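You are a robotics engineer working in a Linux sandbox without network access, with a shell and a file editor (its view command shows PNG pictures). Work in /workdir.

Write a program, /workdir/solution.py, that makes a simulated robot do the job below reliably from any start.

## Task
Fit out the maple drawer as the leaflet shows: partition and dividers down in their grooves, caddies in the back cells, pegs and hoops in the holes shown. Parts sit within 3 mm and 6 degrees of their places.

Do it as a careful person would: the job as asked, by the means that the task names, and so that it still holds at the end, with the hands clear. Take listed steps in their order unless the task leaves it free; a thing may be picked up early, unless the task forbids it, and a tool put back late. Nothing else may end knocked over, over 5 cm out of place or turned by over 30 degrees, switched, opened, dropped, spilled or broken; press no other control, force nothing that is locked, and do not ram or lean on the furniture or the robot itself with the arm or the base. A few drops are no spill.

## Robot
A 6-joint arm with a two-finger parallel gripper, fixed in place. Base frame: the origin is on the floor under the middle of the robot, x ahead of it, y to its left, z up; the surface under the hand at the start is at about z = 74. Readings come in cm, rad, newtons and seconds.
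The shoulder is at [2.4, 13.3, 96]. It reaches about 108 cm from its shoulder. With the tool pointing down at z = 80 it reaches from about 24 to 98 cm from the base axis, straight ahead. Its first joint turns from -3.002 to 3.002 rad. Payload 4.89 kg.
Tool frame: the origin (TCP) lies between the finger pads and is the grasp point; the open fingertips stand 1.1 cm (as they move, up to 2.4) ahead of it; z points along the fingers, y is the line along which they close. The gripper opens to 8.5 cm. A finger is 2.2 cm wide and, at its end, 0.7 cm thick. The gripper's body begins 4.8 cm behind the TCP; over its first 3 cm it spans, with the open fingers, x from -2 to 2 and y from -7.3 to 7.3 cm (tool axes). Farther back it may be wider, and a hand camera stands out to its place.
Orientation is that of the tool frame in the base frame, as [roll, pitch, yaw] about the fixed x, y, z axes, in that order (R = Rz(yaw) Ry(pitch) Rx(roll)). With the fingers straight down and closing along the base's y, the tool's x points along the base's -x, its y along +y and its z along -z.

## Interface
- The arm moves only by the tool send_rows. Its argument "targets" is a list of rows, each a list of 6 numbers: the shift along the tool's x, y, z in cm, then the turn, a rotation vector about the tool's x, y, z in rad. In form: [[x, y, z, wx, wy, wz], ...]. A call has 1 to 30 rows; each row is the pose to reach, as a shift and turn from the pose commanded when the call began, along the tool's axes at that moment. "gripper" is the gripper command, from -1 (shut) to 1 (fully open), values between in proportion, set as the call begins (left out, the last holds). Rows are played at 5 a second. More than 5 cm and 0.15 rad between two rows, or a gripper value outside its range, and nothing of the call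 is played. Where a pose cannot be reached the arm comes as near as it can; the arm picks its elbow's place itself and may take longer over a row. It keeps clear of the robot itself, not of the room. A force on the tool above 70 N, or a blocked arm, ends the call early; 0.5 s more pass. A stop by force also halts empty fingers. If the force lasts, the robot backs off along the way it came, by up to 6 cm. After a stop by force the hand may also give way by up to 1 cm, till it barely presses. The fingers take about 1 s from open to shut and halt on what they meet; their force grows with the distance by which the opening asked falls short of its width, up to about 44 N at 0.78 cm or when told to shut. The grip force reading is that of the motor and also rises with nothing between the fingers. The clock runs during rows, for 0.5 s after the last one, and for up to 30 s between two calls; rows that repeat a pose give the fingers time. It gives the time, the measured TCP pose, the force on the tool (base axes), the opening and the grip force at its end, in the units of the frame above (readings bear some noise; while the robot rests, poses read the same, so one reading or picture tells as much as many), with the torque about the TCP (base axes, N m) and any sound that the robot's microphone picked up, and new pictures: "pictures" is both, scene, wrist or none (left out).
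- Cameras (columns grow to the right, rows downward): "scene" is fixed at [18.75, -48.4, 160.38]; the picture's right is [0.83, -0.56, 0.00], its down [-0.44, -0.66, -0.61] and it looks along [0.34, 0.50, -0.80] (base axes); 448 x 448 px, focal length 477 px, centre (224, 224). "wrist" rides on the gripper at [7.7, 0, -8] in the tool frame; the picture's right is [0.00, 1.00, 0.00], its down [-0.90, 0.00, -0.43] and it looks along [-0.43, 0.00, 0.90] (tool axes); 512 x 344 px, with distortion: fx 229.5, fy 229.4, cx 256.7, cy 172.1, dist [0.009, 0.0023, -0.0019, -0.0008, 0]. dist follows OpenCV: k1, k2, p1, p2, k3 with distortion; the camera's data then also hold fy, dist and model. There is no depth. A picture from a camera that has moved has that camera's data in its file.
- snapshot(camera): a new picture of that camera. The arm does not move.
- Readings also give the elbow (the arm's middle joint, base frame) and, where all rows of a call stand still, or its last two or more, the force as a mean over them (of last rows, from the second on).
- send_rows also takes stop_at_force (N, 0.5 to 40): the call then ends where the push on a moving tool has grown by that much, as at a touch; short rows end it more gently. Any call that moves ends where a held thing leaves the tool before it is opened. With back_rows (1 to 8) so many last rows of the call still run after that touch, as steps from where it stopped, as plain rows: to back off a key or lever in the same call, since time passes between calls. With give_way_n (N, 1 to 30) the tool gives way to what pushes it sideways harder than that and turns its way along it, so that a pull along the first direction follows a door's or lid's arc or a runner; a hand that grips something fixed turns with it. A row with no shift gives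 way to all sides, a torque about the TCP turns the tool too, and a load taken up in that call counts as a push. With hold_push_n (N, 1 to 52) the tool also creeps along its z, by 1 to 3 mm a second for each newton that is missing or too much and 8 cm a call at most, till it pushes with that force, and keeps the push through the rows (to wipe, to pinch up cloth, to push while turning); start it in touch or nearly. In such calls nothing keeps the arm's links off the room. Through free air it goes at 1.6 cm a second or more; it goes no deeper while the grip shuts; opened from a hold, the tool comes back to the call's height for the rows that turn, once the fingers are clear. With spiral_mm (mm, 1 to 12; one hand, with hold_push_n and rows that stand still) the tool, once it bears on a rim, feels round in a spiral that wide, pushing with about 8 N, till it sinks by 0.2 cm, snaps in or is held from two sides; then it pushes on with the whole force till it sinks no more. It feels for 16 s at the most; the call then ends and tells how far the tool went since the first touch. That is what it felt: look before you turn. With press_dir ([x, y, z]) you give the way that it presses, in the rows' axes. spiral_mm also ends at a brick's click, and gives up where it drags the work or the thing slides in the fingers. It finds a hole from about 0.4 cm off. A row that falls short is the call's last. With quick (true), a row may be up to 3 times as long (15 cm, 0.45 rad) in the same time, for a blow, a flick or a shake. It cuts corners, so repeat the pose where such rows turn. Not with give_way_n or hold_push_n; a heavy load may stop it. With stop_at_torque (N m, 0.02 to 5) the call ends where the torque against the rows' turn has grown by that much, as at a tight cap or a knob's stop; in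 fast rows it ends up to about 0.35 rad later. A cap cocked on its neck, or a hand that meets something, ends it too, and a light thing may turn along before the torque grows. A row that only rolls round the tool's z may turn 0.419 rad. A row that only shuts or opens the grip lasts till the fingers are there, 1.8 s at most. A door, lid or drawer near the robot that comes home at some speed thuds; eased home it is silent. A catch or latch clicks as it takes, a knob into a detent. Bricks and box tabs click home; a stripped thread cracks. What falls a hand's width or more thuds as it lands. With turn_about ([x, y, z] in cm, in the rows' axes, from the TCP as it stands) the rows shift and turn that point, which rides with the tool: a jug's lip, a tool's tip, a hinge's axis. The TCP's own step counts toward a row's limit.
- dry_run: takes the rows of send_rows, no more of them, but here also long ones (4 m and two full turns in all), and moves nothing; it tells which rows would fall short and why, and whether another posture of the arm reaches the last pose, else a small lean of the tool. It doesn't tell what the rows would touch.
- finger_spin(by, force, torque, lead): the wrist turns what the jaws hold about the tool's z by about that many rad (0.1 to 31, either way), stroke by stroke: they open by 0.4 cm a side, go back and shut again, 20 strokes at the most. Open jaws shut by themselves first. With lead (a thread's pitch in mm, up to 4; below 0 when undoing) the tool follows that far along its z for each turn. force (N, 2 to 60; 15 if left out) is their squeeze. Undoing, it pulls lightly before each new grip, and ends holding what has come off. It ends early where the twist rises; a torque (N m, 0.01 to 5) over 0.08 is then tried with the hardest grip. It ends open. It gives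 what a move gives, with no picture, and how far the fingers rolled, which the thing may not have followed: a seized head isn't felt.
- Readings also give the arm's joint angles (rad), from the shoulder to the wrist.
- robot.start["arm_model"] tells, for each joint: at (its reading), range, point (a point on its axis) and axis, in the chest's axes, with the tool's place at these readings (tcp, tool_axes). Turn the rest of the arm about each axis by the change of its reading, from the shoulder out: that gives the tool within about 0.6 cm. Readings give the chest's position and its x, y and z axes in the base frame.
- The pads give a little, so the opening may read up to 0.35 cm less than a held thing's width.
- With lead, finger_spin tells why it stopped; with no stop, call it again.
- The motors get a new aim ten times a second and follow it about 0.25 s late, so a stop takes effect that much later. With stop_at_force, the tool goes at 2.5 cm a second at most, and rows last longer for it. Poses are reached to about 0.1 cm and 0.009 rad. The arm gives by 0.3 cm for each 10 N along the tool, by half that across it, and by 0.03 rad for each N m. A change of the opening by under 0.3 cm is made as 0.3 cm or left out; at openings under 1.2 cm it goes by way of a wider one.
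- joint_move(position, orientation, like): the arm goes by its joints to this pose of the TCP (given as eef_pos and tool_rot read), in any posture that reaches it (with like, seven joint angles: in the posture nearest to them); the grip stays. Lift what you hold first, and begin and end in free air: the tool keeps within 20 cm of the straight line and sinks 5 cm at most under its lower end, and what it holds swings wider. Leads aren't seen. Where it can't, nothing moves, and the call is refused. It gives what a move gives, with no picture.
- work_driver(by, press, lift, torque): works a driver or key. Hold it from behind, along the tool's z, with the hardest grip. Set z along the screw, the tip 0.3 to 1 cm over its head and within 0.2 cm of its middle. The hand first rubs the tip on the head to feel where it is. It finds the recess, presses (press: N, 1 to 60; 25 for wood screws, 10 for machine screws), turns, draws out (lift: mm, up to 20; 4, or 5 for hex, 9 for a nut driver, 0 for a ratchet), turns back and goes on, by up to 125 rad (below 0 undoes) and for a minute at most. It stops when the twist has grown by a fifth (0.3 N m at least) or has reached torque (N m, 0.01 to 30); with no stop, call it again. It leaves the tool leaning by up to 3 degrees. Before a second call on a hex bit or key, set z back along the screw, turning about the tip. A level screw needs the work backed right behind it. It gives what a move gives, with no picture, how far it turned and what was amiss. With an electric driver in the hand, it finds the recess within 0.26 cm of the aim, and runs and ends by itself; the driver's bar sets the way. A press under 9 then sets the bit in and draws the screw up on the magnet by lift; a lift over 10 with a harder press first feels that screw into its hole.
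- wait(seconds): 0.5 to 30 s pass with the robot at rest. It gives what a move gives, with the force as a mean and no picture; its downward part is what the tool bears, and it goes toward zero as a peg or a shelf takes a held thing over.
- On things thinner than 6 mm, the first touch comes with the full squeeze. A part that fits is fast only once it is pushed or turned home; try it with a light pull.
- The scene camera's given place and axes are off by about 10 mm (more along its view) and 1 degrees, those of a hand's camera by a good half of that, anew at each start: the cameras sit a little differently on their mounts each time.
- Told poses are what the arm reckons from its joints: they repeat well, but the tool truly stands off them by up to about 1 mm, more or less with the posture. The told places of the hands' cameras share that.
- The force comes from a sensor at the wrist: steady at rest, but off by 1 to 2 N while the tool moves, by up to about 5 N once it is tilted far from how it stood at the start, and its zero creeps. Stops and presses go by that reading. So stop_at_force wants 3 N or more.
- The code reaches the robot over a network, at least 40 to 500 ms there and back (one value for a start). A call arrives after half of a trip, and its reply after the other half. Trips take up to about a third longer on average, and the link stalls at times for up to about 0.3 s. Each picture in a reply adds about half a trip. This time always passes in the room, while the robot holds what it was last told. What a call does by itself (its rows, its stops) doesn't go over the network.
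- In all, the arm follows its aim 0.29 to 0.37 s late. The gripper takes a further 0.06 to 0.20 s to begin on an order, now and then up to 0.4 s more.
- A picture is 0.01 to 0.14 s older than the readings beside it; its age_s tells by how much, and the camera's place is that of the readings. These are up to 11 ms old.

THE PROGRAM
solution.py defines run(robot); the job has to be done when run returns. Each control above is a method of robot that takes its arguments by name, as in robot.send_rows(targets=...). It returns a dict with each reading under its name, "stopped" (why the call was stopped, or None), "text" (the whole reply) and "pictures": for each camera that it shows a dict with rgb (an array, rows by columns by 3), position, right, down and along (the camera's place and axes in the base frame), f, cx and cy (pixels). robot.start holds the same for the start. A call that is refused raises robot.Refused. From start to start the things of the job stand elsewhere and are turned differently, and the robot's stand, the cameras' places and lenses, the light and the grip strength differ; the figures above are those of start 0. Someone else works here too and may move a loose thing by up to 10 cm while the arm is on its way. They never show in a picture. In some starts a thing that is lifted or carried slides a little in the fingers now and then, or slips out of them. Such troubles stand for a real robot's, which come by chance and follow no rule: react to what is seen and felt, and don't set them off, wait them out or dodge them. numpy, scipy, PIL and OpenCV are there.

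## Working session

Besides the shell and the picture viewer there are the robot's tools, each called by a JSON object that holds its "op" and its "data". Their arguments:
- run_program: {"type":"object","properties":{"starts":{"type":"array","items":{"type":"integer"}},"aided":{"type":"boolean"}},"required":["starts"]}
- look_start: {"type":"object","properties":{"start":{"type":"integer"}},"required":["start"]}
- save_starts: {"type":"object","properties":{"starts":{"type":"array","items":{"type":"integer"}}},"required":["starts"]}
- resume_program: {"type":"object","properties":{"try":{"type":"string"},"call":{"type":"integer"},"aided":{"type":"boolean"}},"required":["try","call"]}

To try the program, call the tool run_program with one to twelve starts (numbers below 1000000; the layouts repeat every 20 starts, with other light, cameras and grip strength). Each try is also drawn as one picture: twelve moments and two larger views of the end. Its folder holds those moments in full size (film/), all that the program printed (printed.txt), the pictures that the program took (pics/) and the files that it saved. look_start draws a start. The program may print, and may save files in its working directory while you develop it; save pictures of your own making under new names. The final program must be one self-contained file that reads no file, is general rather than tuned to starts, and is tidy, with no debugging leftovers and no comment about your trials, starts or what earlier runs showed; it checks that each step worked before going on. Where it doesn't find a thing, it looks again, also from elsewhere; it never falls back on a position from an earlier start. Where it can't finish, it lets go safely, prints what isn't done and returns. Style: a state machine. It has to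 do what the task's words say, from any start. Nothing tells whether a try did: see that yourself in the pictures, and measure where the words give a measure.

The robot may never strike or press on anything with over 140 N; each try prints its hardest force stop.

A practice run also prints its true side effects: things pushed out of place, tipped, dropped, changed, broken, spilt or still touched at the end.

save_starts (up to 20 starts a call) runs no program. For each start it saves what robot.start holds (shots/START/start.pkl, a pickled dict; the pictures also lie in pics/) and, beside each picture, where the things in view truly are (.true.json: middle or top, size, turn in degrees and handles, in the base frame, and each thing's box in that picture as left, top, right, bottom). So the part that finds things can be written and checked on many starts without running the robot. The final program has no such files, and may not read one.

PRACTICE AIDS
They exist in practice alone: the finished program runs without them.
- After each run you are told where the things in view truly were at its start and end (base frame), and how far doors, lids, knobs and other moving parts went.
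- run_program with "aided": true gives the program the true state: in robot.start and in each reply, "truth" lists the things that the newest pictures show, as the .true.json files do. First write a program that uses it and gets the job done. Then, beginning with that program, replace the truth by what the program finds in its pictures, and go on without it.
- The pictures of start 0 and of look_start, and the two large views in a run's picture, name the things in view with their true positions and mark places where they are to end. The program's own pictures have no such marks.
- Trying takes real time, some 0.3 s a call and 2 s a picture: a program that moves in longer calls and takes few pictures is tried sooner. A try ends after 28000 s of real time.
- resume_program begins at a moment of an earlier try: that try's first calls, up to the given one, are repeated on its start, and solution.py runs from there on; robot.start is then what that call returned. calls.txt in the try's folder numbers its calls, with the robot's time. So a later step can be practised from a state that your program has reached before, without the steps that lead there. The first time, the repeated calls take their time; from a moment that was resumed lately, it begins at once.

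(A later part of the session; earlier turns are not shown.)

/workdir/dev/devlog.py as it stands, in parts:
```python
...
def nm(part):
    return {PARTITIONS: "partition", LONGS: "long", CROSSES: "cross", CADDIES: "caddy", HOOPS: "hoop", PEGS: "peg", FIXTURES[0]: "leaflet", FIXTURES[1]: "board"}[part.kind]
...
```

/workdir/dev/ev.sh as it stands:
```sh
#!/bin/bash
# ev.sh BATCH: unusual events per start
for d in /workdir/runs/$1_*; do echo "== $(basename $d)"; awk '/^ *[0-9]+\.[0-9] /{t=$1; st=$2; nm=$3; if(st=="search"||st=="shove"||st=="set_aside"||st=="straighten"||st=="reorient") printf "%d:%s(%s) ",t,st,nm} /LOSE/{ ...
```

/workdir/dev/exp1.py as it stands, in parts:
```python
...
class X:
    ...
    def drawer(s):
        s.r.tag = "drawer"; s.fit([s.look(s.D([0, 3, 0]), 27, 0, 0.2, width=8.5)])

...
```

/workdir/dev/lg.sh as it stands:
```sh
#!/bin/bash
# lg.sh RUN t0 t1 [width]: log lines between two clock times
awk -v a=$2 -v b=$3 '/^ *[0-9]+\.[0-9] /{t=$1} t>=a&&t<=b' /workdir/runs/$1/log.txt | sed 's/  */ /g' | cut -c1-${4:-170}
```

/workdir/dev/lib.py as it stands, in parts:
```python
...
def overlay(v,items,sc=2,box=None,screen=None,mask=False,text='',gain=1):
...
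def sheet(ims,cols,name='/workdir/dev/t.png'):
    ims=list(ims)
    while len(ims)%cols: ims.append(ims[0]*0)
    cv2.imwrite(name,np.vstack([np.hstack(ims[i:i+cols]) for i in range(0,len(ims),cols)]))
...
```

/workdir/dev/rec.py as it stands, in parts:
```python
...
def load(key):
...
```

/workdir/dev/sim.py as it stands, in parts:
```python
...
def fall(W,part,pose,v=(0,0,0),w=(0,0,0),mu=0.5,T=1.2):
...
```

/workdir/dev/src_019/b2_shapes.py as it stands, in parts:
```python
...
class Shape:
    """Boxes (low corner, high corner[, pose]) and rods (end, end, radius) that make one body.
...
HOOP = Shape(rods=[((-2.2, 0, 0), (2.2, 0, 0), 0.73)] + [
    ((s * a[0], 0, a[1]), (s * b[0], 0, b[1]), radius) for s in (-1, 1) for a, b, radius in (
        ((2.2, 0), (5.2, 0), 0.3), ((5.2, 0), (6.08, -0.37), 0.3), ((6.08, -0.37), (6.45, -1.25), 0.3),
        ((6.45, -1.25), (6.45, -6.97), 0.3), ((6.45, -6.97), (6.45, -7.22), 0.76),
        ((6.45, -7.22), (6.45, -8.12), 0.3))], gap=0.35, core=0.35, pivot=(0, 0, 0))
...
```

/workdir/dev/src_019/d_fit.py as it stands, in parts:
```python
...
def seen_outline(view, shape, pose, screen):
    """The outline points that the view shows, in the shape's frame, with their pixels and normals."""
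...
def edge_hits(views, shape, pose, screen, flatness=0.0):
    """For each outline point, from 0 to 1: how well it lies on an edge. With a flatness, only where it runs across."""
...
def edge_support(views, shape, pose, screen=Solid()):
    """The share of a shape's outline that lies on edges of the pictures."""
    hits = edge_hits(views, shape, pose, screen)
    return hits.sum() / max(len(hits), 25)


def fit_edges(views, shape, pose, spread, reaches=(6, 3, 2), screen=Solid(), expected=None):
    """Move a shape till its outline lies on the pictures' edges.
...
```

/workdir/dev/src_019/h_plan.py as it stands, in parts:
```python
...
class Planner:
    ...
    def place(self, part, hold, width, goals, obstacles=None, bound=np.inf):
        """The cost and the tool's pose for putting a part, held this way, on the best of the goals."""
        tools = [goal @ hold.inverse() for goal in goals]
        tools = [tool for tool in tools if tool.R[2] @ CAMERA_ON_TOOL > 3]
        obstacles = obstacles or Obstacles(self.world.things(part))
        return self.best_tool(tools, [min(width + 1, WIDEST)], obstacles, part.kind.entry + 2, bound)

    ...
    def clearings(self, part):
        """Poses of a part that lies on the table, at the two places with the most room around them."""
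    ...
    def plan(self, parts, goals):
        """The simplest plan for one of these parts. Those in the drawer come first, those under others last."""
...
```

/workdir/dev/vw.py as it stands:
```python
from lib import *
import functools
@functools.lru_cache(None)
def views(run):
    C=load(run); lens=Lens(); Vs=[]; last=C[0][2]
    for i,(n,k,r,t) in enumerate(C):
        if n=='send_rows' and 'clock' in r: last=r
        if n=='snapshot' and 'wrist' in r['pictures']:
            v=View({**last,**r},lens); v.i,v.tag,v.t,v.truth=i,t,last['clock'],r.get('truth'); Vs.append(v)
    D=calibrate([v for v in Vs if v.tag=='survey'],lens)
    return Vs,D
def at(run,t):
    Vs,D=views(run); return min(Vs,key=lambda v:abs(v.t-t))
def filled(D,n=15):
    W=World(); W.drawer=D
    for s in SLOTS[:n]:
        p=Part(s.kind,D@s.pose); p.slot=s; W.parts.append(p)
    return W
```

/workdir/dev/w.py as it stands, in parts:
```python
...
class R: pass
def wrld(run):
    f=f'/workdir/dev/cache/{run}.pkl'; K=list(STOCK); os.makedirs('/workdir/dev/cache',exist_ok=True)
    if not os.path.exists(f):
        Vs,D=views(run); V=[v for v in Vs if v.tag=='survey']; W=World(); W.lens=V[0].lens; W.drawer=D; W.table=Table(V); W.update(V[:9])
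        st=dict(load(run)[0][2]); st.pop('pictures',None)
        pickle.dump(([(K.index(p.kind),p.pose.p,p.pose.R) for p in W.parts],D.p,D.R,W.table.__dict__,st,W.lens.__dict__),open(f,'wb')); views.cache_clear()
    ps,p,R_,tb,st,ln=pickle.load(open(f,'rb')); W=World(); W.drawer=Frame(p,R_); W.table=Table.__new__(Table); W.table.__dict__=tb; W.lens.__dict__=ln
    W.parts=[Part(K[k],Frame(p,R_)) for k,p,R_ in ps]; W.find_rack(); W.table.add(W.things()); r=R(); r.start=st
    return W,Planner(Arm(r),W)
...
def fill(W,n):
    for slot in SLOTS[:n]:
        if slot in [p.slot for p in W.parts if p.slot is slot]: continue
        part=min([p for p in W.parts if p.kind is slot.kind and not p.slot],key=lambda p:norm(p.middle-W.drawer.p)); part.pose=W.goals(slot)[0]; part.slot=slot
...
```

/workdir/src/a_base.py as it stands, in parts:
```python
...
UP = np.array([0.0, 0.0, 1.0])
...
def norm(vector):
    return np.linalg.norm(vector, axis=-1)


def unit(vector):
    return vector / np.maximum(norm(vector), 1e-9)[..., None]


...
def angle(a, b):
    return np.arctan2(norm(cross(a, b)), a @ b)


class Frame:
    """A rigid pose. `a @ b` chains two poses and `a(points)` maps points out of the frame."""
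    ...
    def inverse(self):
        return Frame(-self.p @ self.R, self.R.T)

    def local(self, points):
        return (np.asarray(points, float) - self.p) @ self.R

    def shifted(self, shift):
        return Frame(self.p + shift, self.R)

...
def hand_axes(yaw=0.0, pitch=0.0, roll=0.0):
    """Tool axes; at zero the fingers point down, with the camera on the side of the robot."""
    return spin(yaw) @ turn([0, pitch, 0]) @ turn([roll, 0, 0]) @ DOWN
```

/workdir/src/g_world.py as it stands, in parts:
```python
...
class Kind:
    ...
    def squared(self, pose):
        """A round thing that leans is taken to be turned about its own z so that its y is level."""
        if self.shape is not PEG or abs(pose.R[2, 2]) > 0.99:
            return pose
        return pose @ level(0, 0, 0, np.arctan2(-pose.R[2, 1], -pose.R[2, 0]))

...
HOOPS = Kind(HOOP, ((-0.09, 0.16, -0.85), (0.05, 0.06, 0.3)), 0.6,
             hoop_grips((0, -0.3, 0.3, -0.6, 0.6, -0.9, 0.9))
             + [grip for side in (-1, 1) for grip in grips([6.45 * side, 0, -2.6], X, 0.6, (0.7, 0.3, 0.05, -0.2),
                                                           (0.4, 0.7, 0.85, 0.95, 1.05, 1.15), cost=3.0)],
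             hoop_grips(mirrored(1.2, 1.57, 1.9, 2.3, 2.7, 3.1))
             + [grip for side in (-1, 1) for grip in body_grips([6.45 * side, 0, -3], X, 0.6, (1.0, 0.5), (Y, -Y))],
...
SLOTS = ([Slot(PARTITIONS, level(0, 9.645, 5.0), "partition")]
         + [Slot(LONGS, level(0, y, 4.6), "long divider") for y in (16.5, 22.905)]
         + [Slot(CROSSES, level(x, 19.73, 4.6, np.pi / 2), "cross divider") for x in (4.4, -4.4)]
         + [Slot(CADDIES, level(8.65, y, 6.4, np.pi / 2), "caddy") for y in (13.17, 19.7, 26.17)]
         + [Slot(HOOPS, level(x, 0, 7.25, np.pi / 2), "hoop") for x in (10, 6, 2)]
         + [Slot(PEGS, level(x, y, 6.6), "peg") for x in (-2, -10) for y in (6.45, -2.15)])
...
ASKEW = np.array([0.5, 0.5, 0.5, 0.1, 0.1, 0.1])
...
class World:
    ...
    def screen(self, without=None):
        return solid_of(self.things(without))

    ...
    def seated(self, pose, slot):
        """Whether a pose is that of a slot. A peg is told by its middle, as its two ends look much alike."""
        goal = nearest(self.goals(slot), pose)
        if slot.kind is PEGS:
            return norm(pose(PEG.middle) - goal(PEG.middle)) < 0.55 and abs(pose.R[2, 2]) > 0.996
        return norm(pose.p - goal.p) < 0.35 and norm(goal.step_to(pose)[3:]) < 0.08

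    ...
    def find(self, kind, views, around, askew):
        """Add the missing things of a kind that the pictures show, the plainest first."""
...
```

```bash
cd /workdir/dev; sed -i "s/if v.tag=='survey'\]/if v.tag in ('survey','calib')]/" w.py vw.py; sed -i "s/if n=='snapshot' and 'wrist' in r\['pictures'\]/if 'wrist' in (r.get('pictures') or {}) and n!='start'/" vw.py
cat > rp.py <<'EOF'
from sim import *
lib.LOG=open('/dev/null','w')
def state(run,n,p,R_):
    W,P=wrld(run); fill(W,n); slot=SLOTS[n]
    part=min([q for q in W.parts if q.kind is slot.kind and not q.slot],key=lambda q:norm(q.middle-W.drawer.p))
    part.pose=part.kind.squared(Frame(p,R_)); part.views=[1]; P.arm.aim=Frame(part.middle+22*UP,hand_axes(0.5))
    return W,P,part,slot
def lean(t): return '%.2f'%angle(t.R[:,2],-UP)
def where(W,part): return '%s %s'%(W.drawer.local(part.middle).round(1),part.pose.R[2].round(1))
def recover(W,P,part,slot,steps=5):
    out=[]
    for step in range(steps):
        goals=W.goals(slot)
        if W.seated(part.pose,slot): return True,out+['seated']
        pl=P.plan([part],goals)
        if not pl: return False,out+['NONE']
        if isinstance(pl,Shove):
            w=(pl.end.p-pl.start.p)*[1,1,0]; w=w-1.2*unit(w)*(not pl.drags)
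            for k in range(6): part.pose=fall(W,part,part.pose.shifted(w/6+0.05*UP),T=0.3)
            part.pose=part.kind.squared(part.pose); out.append('shove%s %s'%(w[:2].round(),where(W,part))); continue
        aside=pl.aside; hold=pl.grip.tool.inverse()
        c_,e=P.place(part,hold,pl.grip.width,aside or goals); part.pose=e@hold; P.arm.aim=e
        out.append('%s w%.1f c%.1f %s>%s'%('aside(%d)'%len(aside) if aside else 'direct',pl.grip.width,pl.cost,lean(pl.pick),lean(e))+(' '+where(W,part) if aside else ''))
        if not aside: return True,out
        part.pose=part.kind.squared(part.pose)
    return False,out+['LOOP']
if __name__=='__main__':
    S=pickle.load(open('cache/drops%s.pkl'%sys.argv[1],'rb')); sel=sys.argv[2]
    idx=eval(sel,dict(S=S,range=range,len=len))
    for i in idx:
        W,P,part,slot=state(*S[i]); t=time.time(); w0=where(W,part); ok,out=recover(W,P,part,slot)
        print('ok ' if ok else 'BAD',i,S[i][0][-3:],S[i][1],nm(part),w0,'|',' | '.join(out),'t%.0f'%(time.time()-t),flush=True)
EOF
export OMP_NUM_THREADS=1 OPENBLAS_NUM_THREADS=1
(python w.py 009_start40 009_start41 > o1.txt 2>&1 &  python w.py 009_start42 009_start43 015_start77 > o2.txt 2>&1; wait); cat o1.txt o2.txt
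python sim.py 1 $(ls cache | grep start | sed 's/.pkl//') > o1.txt; wc -l o1.txt
```

```text
009_start40 17 [53.42  4.93 76.22] -0.00 30
009_start41 17 [53.51  4.91 76.22] 0.00 24
009_start42 17 [62.31 -0.49 76.22] 0.00 26
009_start43 17 [56.68 -0.76 76.22] 0.01 24
015_start77 17 [54.98 -0.21 76.22] -0.02 24
340 o1.txt
```

```bash
cd /workdir/dev; export OMP_NUM_THREADS=1 OPENBLAS_NUM_THREADS=1
(timeout 560 python rp.py 1 "range(0,340,4)" > o1.txt 2>&1 & timeout 560 python rp.py 1 "range(2,340,4)" > o2.txt 2>&1; wait); cat o1.txt o2.txt | awk '{c[$5" "$1]++} END{for(k in c) print k,c[k]}' | sort; cat o1.txt o2.txt | grep -v "^ok" | sed 's/  */ /g' | cut -c1-260
```

```text
caddy BAD 1
caddy ok 24
hoop BAD 5
hoop ok 21
peg BAD 10
peg ok 20
BAD 12 t40 11 peg [-6.2 7.1 1. ] [-1. 0. -0.] | NONE t40
BAD 16 t40 13 peg [ 8.3 -12.3 -1.2] [-1. -0. -0.] | NONE t45
BAD 32 t41 11 peg [24. -6.6 -1.2] [-1. -0. -0.] | NONE t39
BAD 56 t42 13 peg [-11.2 7.3 3.4] [-0.5 -0. 0.9] | NONE t56
BAD 72 t43 11 peg [1.1 8.1 1. ] [-1. 0. -0.] | NONE t42
BAD 108 124 9 hoop [ 6. -1.3 0.7] [-0. -1. -0.] | NONE t3
BAD 112 124 11 peg [ -6. -16. -1.2] [-1. -0. -0.] | NONE t42
BAD 10 t40 10 hoop [ 1.8 -5.3 3.2] [ 0.2 -0.9 0.4] | aside(32) w0.6 c3.8 0.46>0.00 [ 15.7 -43.9 -1.5] [ 0. -1. 0.] | aside(32) w0.6 c4.4 0.00>0.00 [ 15.7 -43.9 -1.5] [ 0. -1. 0.] | aside(32) w0.6 c4.4 0.00>0.00 [ 15.7 -43.9 -1.5] [ 0. -1. 0.] | aside(32) w0.6 
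BAD 14 t40 12 peg [ 2.2 -7.8 1. ] [-1. -0. -0.] | NONE t41
BAD 30 t41 10 hoop [ 13.6 -17.9 -1. ] [ 0.1 -1. -0.1] | NONE t16
BAD 34 t41 12 peg [ 21.5 -14.4 -1.2] [-1. -0. -0.] | NONE t37
BAD 38 t41 14 peg [ 4. -12. -1.2] [-1. 0. 0.] | NONE t43
BAD 42 t42 6 caddy [-10.1 -14.2 0.4] [ 1. 0. -0.] | NONE t3
BAD 126 125 8 hoop [ 4.8 -19.7 -0.2] [ 0.1 -1. 0.1] | aside(20) w0.6 c4.0 0.18>0.00 [ -9.4 -23.6 -1.5] [ 0. -1. 0.] | aside(20) w0.6 c4.3 0.00>0.00 [ -9.4 -23.6 -1.5] [ 0. -1. 0.] | aside(20) w0.6 c4.3 0.00>0.00 [ -9.4 -23.6 -1.5] [ 0. -1. 0.] | aside(20) w0.6
BAD 130 125 10 hoop [ 14.3 -22.7 -0.2] [ 0. 1. -0.1] | NONE t11
BAD 154 126 12 peg [ 7.5 -2.3 1. ] [-1. 0. -0.] | NONE t47
```

```bash
cd /workdir/dev; export OMP_NUM_THREADS=1 OPENBLAS_NUM_THREADS=1; cat > d1.py <<'EOF'
from rp import *
S=pickle.load(open('cache/drops1.pkl','rb')); ims=[]
for i in map(int,sys.argv[1:]):
    W,P,part,slot=state(*S[i]); W.parts.remove(part); ims.append(top(W,[(part.shape,part.pose)],None,sc=4)); W.parts.append(part)
    cv2.putText(ims[-1],str(i),(40,40),0,.8,(0,0,255))
    C=P.clearings(part); print(i,len(C),part.middle,[c(part.shape.middle).round() for c in C[::max(1,len(C)//2)]])
sheet(ims,3)
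EOF
python d1.py 32 34 112 30 42 130
```

```text
32 16 [77.54 -1.65 74.98] [array([ 47., -40.,  75.]), array([ 67., -40.,  75.])]
34 16 [75.04 -9.49 74.98] [array([ 47., -40.,  75.]), array([ 67., -40.,  75.])]
112 16 [ 67.47 -20.99  74.98] [array([ 61., -25.,  75.]), array([ 60., -54.,  75.])]
30 32 [ 67.15 -13.02  75.27] [array([ 47., -40.,  75.]), array([ 67., -40.,  75.])]
42 80 [ 52.21 -14.68  76.63] [array([ 54., -48.,  78.]), array([ 52., -19.,  78.])]
130 20 [ 80.68 -12.87  76.03] [array([ 62., -33.,  75.]), array([ 62., -33.,  75.])]
```

View /workdir/dev/t.png

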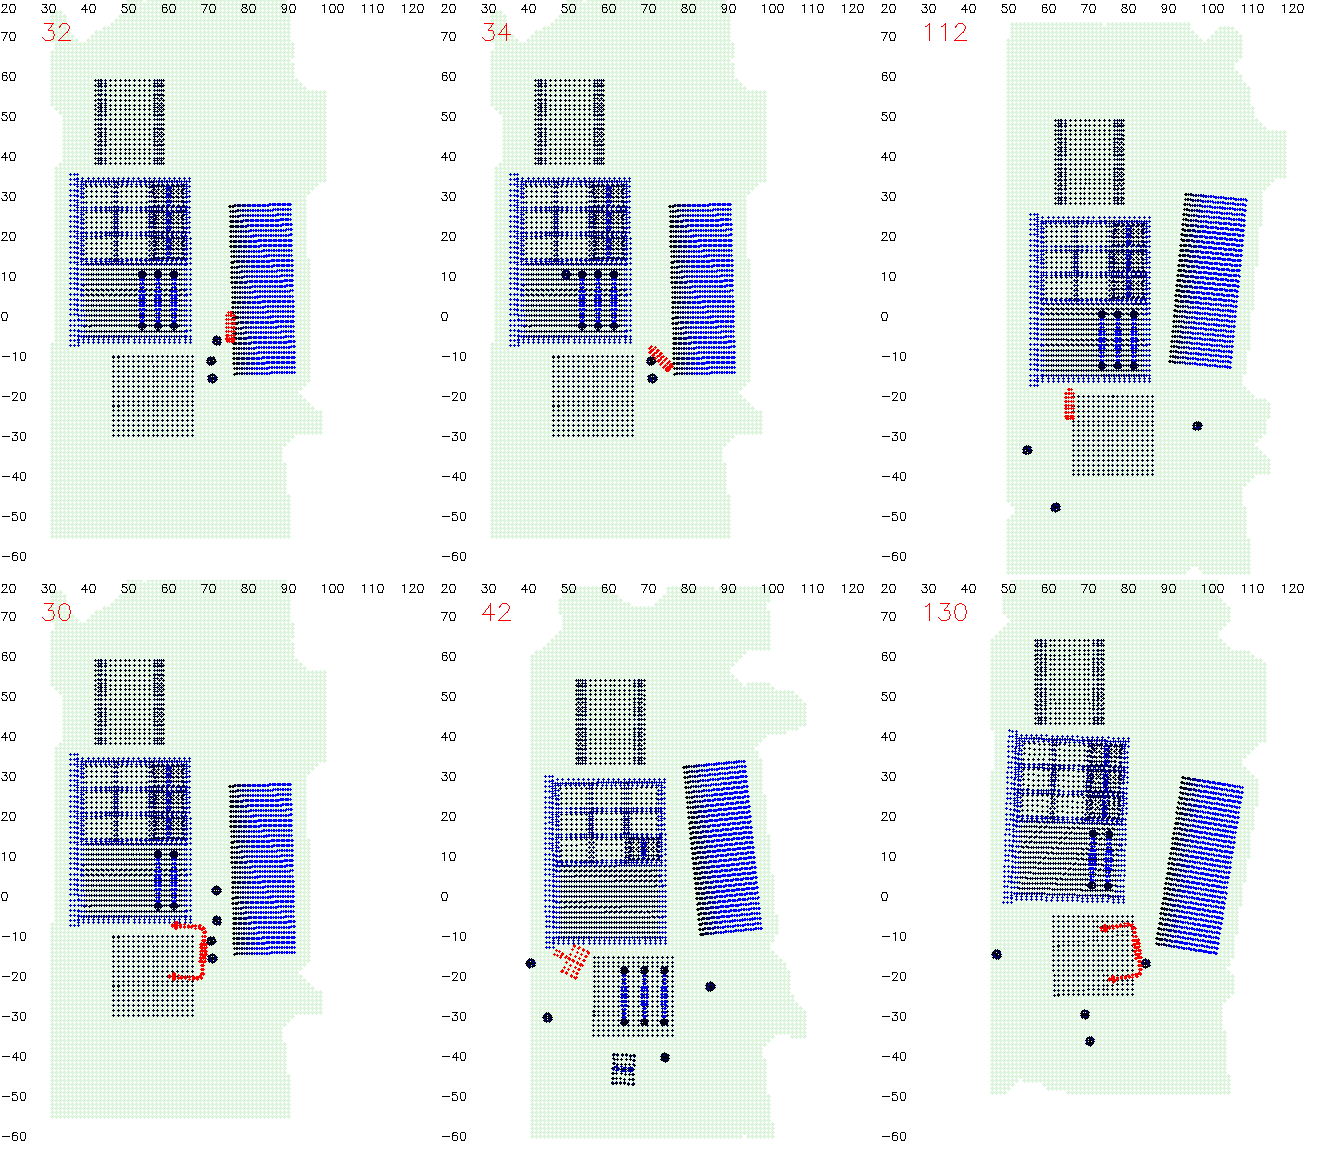

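```bash
cd /workdir; for b in 010 013 015 019; do dev/ev.sh $b; done 2>/dev/null | grep -o "slip\] [0-9]*:search([a-z]*)" | sed 's/.*(//' | sort | uniq -c; grep -h -B1 "left the tool" runs/01[359]*/log.txt | grep -c LOSE; dev/lg.sh 019_start125 128 152 150 | grep -v "drawer edges\|sits\| or sup"; cd dev; cat > d2.py <<'EOF'
from vw import *
run='019_start126'
sheet([overlay(at(run,t),[],sc=1,text='%.0f %s'%(at(run,t).t,at(run,t).tag),gain=1.1) for t in (527,530,533,536)],2)
EOF
python d2.py
```

```text
      3 caddy)
      4 cross)
      2 hoop)
      3 long)
      1 partition)
      4 peg)
17
 129.7 choose long divider [67.78 26.76 88.27] w 1.8
 chose direct [ 1. 0. 0. 0. 17.62] [64.01 50.08 77.59] [-0. -0.09 -1. ] False err [0. 0. 0.]
 chose detour [ 1. 0. 1. 0. 17.62] [64.01 50.08 77.59] [-0. -0.09 -1. ] True err [0. 0. 0.]
 129.7 approach long divider [67.78 26.76 88.27] w 1.8
 plan cost 5.64 grip [12.76 0. -4.64] lean 0.88 open 2.8 roll 0.60
 track long sup 0.14 n 46 step [-0.19 0.02 0.07] 0.005 err [0. 0. 0.]
 LOSE [46.28 50.61 83.59] None None
 135.5 search long divider [46.28 50.61 83.59] w 2.71
 track cross sup 0.71 n 629 step [ 0.04 0.06 -0.03] 0.001 err [0. 0. 0.]
 track cross sup 0.81 n 624 step [ 0.06 0.04 -0.02] 0.003 err [0. 0. 0.]
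 find long False 0.78,0.65/0.0 0.53,0.52/0.0 0.49,0.45/0.0 0.45,0.42/0.0
```

View /workdir/dev/t.png

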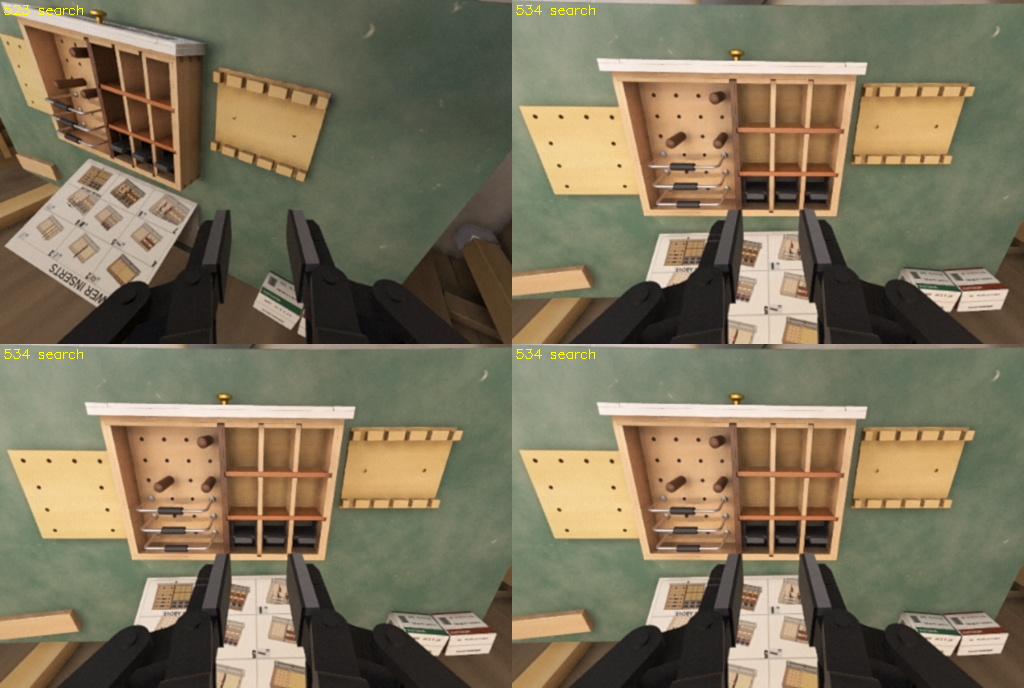

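```bash
cd /workdir; dev/lg.sh 019_start131 416 560 175 | grep -v "drawer edges\|sits\| or sup\|track [bcp]\|track l"
```

```text
 418.5 carry hoop [ 75.99 -28.94 83.73] w 1.4
 LOSE [ 75.22 -27.47 95.94] stopped in row 5: the held thing left the tool; the commanded pose is now the measured one None
 421.2 search hoop [ 75.22 -27.47 95.94] w 0.0
 find hoop True 0.52,0.97/0.0* 0.52,0.96/0.0* 0.51,0.96/0.0*
 439.6 choose hoop [ 76.67 -33.34 98.97] w 0.0
 chose direct [ 1. 0. 0. 0. 27.99] [ 79.31 -27.73 75.55] [ 0.04 0.97 -0.24] False err [0. 0. 0.]
 chose detour [ 1. 0. 1. 0. 27.99] [ 79.31 -27.73 75.55] [ 0.04 0.97 -0.24] True err [0. 0. 0.]
 439.6 approach hoop [ 76.67 -33.34 98.97] w 0.0
 plan cost 3.73 grip [ 6.45 1.9 -3. ] lean 0.25 open 2.6 roll -0.42
 track hoop sup 0.51 n 244 step [ 0.03 -0.01 -0.04] 0.030 err [0. 0. 0.]
 467.1 grasp hoop [ 82.04 -21.55 83.76] w 2.6
 at pick [ 0.01 -0.02 0.02 1.05 2.68 -3.78] 
 track hoop sup 0.63 n 150 step [ 0.01 -0.03 0. ] 0.012 err [0. 0. 0.]
 closed 0.6 step [ 0.02 -0.03 0.08 0.01 -0.01 -0. ]
 473.8 carry hoop [ 80.61 -21.26 77.31] w 0.6
 LOSE [ 73.45 -40.76 86.58] stopped in row 13: the held thing left the tool; the commanded pose is now the measured one None
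 478.2 search hoop [ 73.45 -40.76 86.58] w 0.0
 find peg False 0.72,0.67/0.0
 find hoop True 0.52,0.95/0.0* 0.51,0.96/0.0* 0.51,0.96/0.0*
 498.2 choose hoop [ 69.17 -43.29 98.98] w 0.0
 chose direct [ 1. 0. 0. 0. 46.4] [ 72.37 -50.21 75.17] [-0.11 -0.99 -0.07] True err [0. 0. 0.]
 498.2 approach hoop [ 69.17 -43.29 98.98] w 0.0
 plan cost 10.66 grip [-6.45 -2.11 -1.09] lean 0.70 open 2.6 roll 0.44
 track hoop sup 0.50 n 247 step [ 0. -0.01 -0.04] 0.032 err [0. 0. 0.]
 519.1 grasp hoop [ 65.25 -44.89 82.77] w 2.6
 at pick [-0.03 -0.06 -0.01 2.46 -1.71 2.51] 
 track hoop sup 0.56 n 242 step [-0.01 -0.02 -0.01] 0.007 err [0. 0. 0.]
 closed 0.6 step [-0.02 -0.08 0.04 -0. -0. 0. ]
 526.0 carry hoop [ 65.76 -48.86 77.83] w 0.6
 535.0 align hoop [62.45 1.28 91.05] w 0.6
 held hoop *0.74 [-0.07 -0.07 -0.03 -2.13] 0.73 [-0.11 -0.02 0.03 -1.17] 0.72 [-0.11 -0.01 0.04 -1.39] 0.74 [-0.07 -0.07 -0.03 -2.07] err [0. 0. 0.]
 off [ 0.02 -0.25 -6.49] [5.98 0.95 4.37]
 held hoop *0.70 [ 0.02 -0.02 0.04 -0.19] 0.71 [ 0.05 -0.05 -0.01 0.12] 0.66 [-0.02 0.04 0.11 -0.57] 0.72 [ 0.1 0.16 -0.1 0.13] err [0. 0. 0.]
 off [-0.06 -0.07 0.06] [10.34 0.75 6.31]
 held hoop *0.70 [-0.04 0. -0.01 1.78] 0.68 [-0.06 0.04 0.03 0.31] 0.69 [-0.08 0.06 0.06 -0.12] 0.73 [-0.04 -0.01 -0. 3.52] err [0. 0. 0.]
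 off [0.03 0.01 0.06] [ 3.25 -3.39 -1.47]
 541.6 insert hoop [62.45 1.01 84.53] w 0.6
 down -0.13 [0.06 0.02] [1.7 3.4 0.8] [-0.36, 0.07, -0.38] stopped in row 6: the force on the tool changed by
 545.6 centre hoop [62.55 1.06 82.35] w 0.6
 545.6 release hoop [62.55 1.06 82.35] w 0.6
 549.4 choose hoop [56.41 1. 86.69] w 1.59
 chose direct [ 1. 0. 0. 1. 42.17] [ 91.54 -26.98 77.59] [-0. 0. 1.] True err [0. 0. 0.]
 549.4 approach peg [56.41 1. 86.69] w 1.59
 plan cost 0.85 grip [0. 0. 0.25] lean 0.00 open 3.9699999999999998 roll 1.56
 555.1 approach peg [ 91.51 -27.02 88.26] w 4.0
 plan cost 0.51 grip [0. 0. 0.25] lean 0.00 open 3.9699999999999998 roll 1.03
 558.1 grasp peg [ 91.47 -26.94 88.2 ] w 4.0
 at pick [-0.01 0.03 -0. -1.39 -2.09 -0.52] 
 closed 1.96 step [ 0. 0.04 0. -0. -0. -0. ]
```

```bash
cd /workdir; grep -H "^  find hoop" runs/01[0-9]_*/log.txt | sed 's/runs.//; s/.log.txt: *find hoop//' | awk '{n=0; for(i=3;i<=NF;i++){split($i,a,"[,/]"); if(a[1]<0.55&&a[1]>0.33&&a[2]>0) n++}; if(n) print}' | head -40; grep -h "track hoop" runs/01[5-9]_*/log.txt | awk '{print int($4*20)/20}' | sort | uniq -c
```

```text
013_start62 True 0.35,0.86/36.1*
013_start62 True 0.39,0.84/34.6*
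013_start67 True 0.44,0.39/0.9*
013_start67 False 0.34,0.43/21.3
013_start67 True 0.37,0.22/0.9
013_start68 False 0.43,0.65/0.8
013_start68 True 0.43,0.64/0.8 0.38,0.41/0.9
013_start68 True 0.44,0.62/0.8
013_start68 False 0.43,0.49/0.8
013_start68 False 0.43,0.49/0.8
013_start68 True 0.43,0.49/0.8
013_start68 False 0.43,0.72/0.8
013_start68 False 0.44,0.72/0.8
013_start68 False 0.43,0.54/0.8
013_start68 False 0.43,0.54/0.8
013_start68 True 0.43,0.64/0.8 0.38,0.75/2.5* 0.37,0.75/1.8*
013_start68 False 0.47,0.78/1.0 0.37,0.08/38.8
013_start68 False 0.47,0.78/0.9
013_start68 True 0.49,0.74/0.8 0.32,-0.76/40.2 0.29,-0.76/40.3
013_start68 False 0.42,0.51/0.7
013_start68 False 0.42,0.51/0.7
013_start68 False 0.41,0.49/0.8
013_start68 True 0.41,0.50/0.8
013_start68 False 0.51,0.83/0.8
013_start70 False 0.68,0.87/0.1 0.66,0.91/0.1 0.57,0.89/0.1 0.37,0.40/27.3
013_start70 False 0.66,0.91/0.1 0.57,0.89/0.1 0.37,0.40/27.3
013_start70 False 0.57,0.89/0.1 0.37,0.40/27.3
013_start71 False 0.62,0.81/0.1 0.73,0.42/0.1 0.68,0.41/0.1 0.46,0.21/48.2
013_start71 False 0.73,0.42/0.1 0.68,0.41/0.1 0.46,0.21/48.2
013_start71 False 0.69,0.41/0.1 0.46,0.21/48.2
013_start71 False 0.46,0.34/27.0 0.50,0.23/27.9 0.38,0.20/0.8
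013_start71 False 0.50,0.37/0.2* 0.37,0.12/19.6
014_start73 True 0.49,0.84/4.6* 0.48,0.83/6.7* 0.47,0.84/5.4* 0.45,0.85/0.8*
014_start73 True 0.50,0.87/6.6* 0.49,0.87/7.3* 0.48,0.86/5.6* 0.48,0.86/4.2*
014_start73 True 0.56,0.93/5.2* 0.55,0.91/7.3* 0.54,0.93/5.4* 0.50,0.93/0.2*
014_start74 False 0.67,0.94/0.1 0.65,0.94/0.1 0.59,0.97/0.1 0.38,0.31/31.8
014_start74 False 0.67,0.94/0.1 0.59,0.97/0.1 0.38,0.31/31.8 0.36,0.29/28.2
014_start74 False 0.61,0.97/0.1 0.38,0.31/31.8 0.36,0.29/28.2
015_start82 False 0.68,0.88/0.0 0.63,0.88/0.0 0.59,0.93/0.0 0.37,0.23/0.0
015_start82 False 0.64,0.88/0.0 0.59,0.93/0.0 0.37,0.23/0.0
      1 0.4
      2 0.45
      6 0.5
     28 0.55
     42 0.6
     58 0.65
     46 0.7
     28 0.75
     10 0.8
      8 0.85
```

```bash
cd /workdir/dev; export OMP_NUM_THREADS=1; cat > d3.py <<'EOF'
from w import *
run='019_start131'; Vs,D=views(run); ims=[]
for (a,b,n,pt) in ((421,440,10,(79,-27.7,75)),(478,499,10,(72,-50,75))):
    W,P=wrld(run); W.lens=Vs[0].lens; fill(W,n)
    h=[p for p in W.parts if p.kind is HOOPS and not p.slot][0]; W.parts.remove(h)
    V=[v for v in Vs if a<v.t<=b and v.tag=='search']; print(len(V))
    W.find(HOOPS,V,np.array(pt),True); h=W.parts[-1]; sc=W.screen(h)
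    for v in V:
        _,px,nr=seen_outline(v,HOOP,h.pose,sc); hits=edge_hits([v],HOOP,h.pose,sc); c=px.mean(0); s=3
        im=cv2.resize(v.rgb[:,:,::-1],None,fx=s,fy=s,interpolation=cv2.INTER_CUBIC); raw=im.copy()
        for q,k in zip(px,hits): cv2.circle(im,tuple(np.round((q+.5)*s-.5).astype(int).tolist()),1,(0,int(255*k),int(255*(1-k))),-1)
        im=cv2.copyMakeBorder(im,200,200,200,200,0); x,y=(c*s).astype(int); ims.append(im[y+20:y+380,x+20:x+380]); print('%.2f'%hits.mean(),end=' ')
sheet(ims,4)
EOF
python d3.py
```

```text
4
  find hoop True 0.53,0.96/0.0* 0.50,0.97/0.0* 0.38,0.96/0.0*
0.52 0.50 0.53 0.57 4
  find hoop True 0.51,0.97/0.0* 0.50,0.97/0.0* 0.50,0.96/0.0*
0.46 0.59 0.49 0.50 
```

View /workdir/dev/t.png

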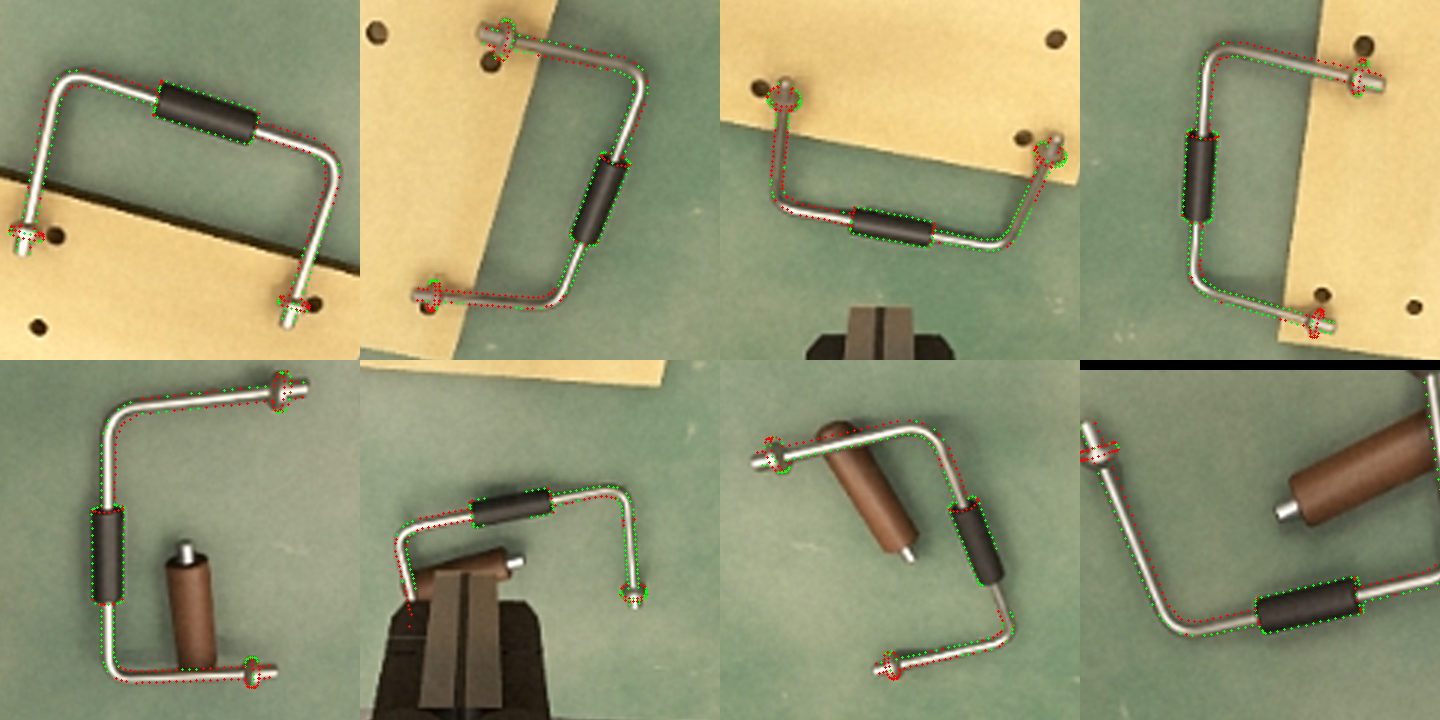

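```bash
cd /workdir/dev; export OMP_NUM_THREADS=1; cat > d4.py <<'EOF'
from w import *
lib.LOG=open('/dev/null','w')
cases=[]
run='019_start131'; Vs,D=views(run)
for (a,b,n,pt) in ((421,440,10,(79,-27.7,75)),(478,499,10,(72,-50,75))):
    W,P=wrld(run); W.lens=Vs[0].lens; fill(W,n)
    h=[p for p in W.parts if p.kind is HOOPS and not p.slot][0]; W.parts.remove(h)
    V=[v for v in Vs if a<v.t<=b and v.tag=='search']
    W.find(HOOPS,V,np.array(pt),True); h=W.parts[-1]; cases.append((V,h.pose,W.screen(h)))
    cases.append(([v for v in Vs if v.t>b and v.tag in('approach','grasp')][:2],h.pose,W.screen(h)))
for run in ('019_start131','019_start128','019_start134','019_start125'):
    views.cache_clear(); Vs,D=views(run); W,P=wrld(run); h=[p for p in W.parts if p.kind is HOOPS][1]
    cases.append(([v for v in Vs if v.tag=='survey'][:9],h.pose,W.screen(h)))
    W=filled(D); h=W.parts[9]; cases.append(([v for v in Vs if v.tag=='inspect'][-4:],h.pose,W.screen(h)))
def hoop(r,c,z0,z1):
    return Shape(rods=[((-2.2, 0, 0), (2.2, 0, 0), 0.73)] + [
    ((s * a[0], 0, a[1]), (s * b[0], 0, b[1]), radius) for s in (-1, 1) for a, b, radius in (
        ((2.2, 0), (5.2, 0), r), ((5.2, 0), (6.08, -0.37), r), ((6.08, -0.37), (6.45, -1.25), r),
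        ((6.45, -1.25), (6.45, z0), r), ((6.45, z0), (6.45, z1), c),
        ((6.45, z1), (6.45, -8.12), r))], gap=0.35, core=0.35, pivot=(0, 0, 0))
for a in ((.3,.76,-6.97,-7.22),(.26,.76,-6.97,-7.22),(.23,.76,-6.97,-7.22),(.2,.76,-6.97,-7.22),(.24,.68,-6.97,-7.22),(.24,.6,-6.97,-7.22),(.24,.6,-6.85,-7.25),(.24,.68,-6.85,-7.25),(.24,.5,-6.85,-7.25)):
    sh=hoop(*a); print(a,np.array([edge_support(V,sh,fit_edges(V,sh,p,ASKEW,(3,2),sc),sc) for V,p,sc in cases]))
EOF
python d4.py
```

```text
(0.3, 0.76, -6.97, -7.22) [0.52 0.46 0.5  0.46 0.69 0.64 0.69 0.57 0.62 0.62 0.61 0.65]
(0.26, 0.76, -6.97, -7.22) [0.58 0.5  0.61 0.55 0.71 0.66 0.66 0.61 0.64 0.66 0.62 0.66]
(0.23, 0.76, -6.97, -7.22) [0.62 0.5  0.64 0.53 0.71 0.68 0.65 0.65 0.64 0.69 0.6  0.68]
(0.2, 0.76, -6.97, -7.22) [0.61 0.57 0.64 0.53 0.71 0.7  0.6  0.65 0.63 0.7  0.59 0.66]
(0.24, 0.68, -6.97, -7.22) [0.61 0.52 0.61 0.45 0.67 0.66 0.63 0.61 0.61 0.66 0.59 0.65]
(0.24, 0.6, -6.97, -7.22) [0.6  0.51 0.59 0.47 0.66 0.59 0.6  0.57 0.58 0.58 0.58 0.6 ]
(0.24, 0.6, -6.85, -7.25) [0.61 0.47 0.6  0.46 0.66 0.6  0.58 0.58 0.58 0.58 0.57 0.6 ]
(0.24, 0.68, -6.85, -7.25) [0.59 0.49 0.63 0.5  0.67 0.64 0.63 0.62 0.63 0.63 0.6  0.65]
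(0.24, 0.5, -6.85, -7.25) [0.71 0.53 0.69 0.5  0.68 0.6  0.63 0.61 0.62 0.64 0.58 0.64]
```

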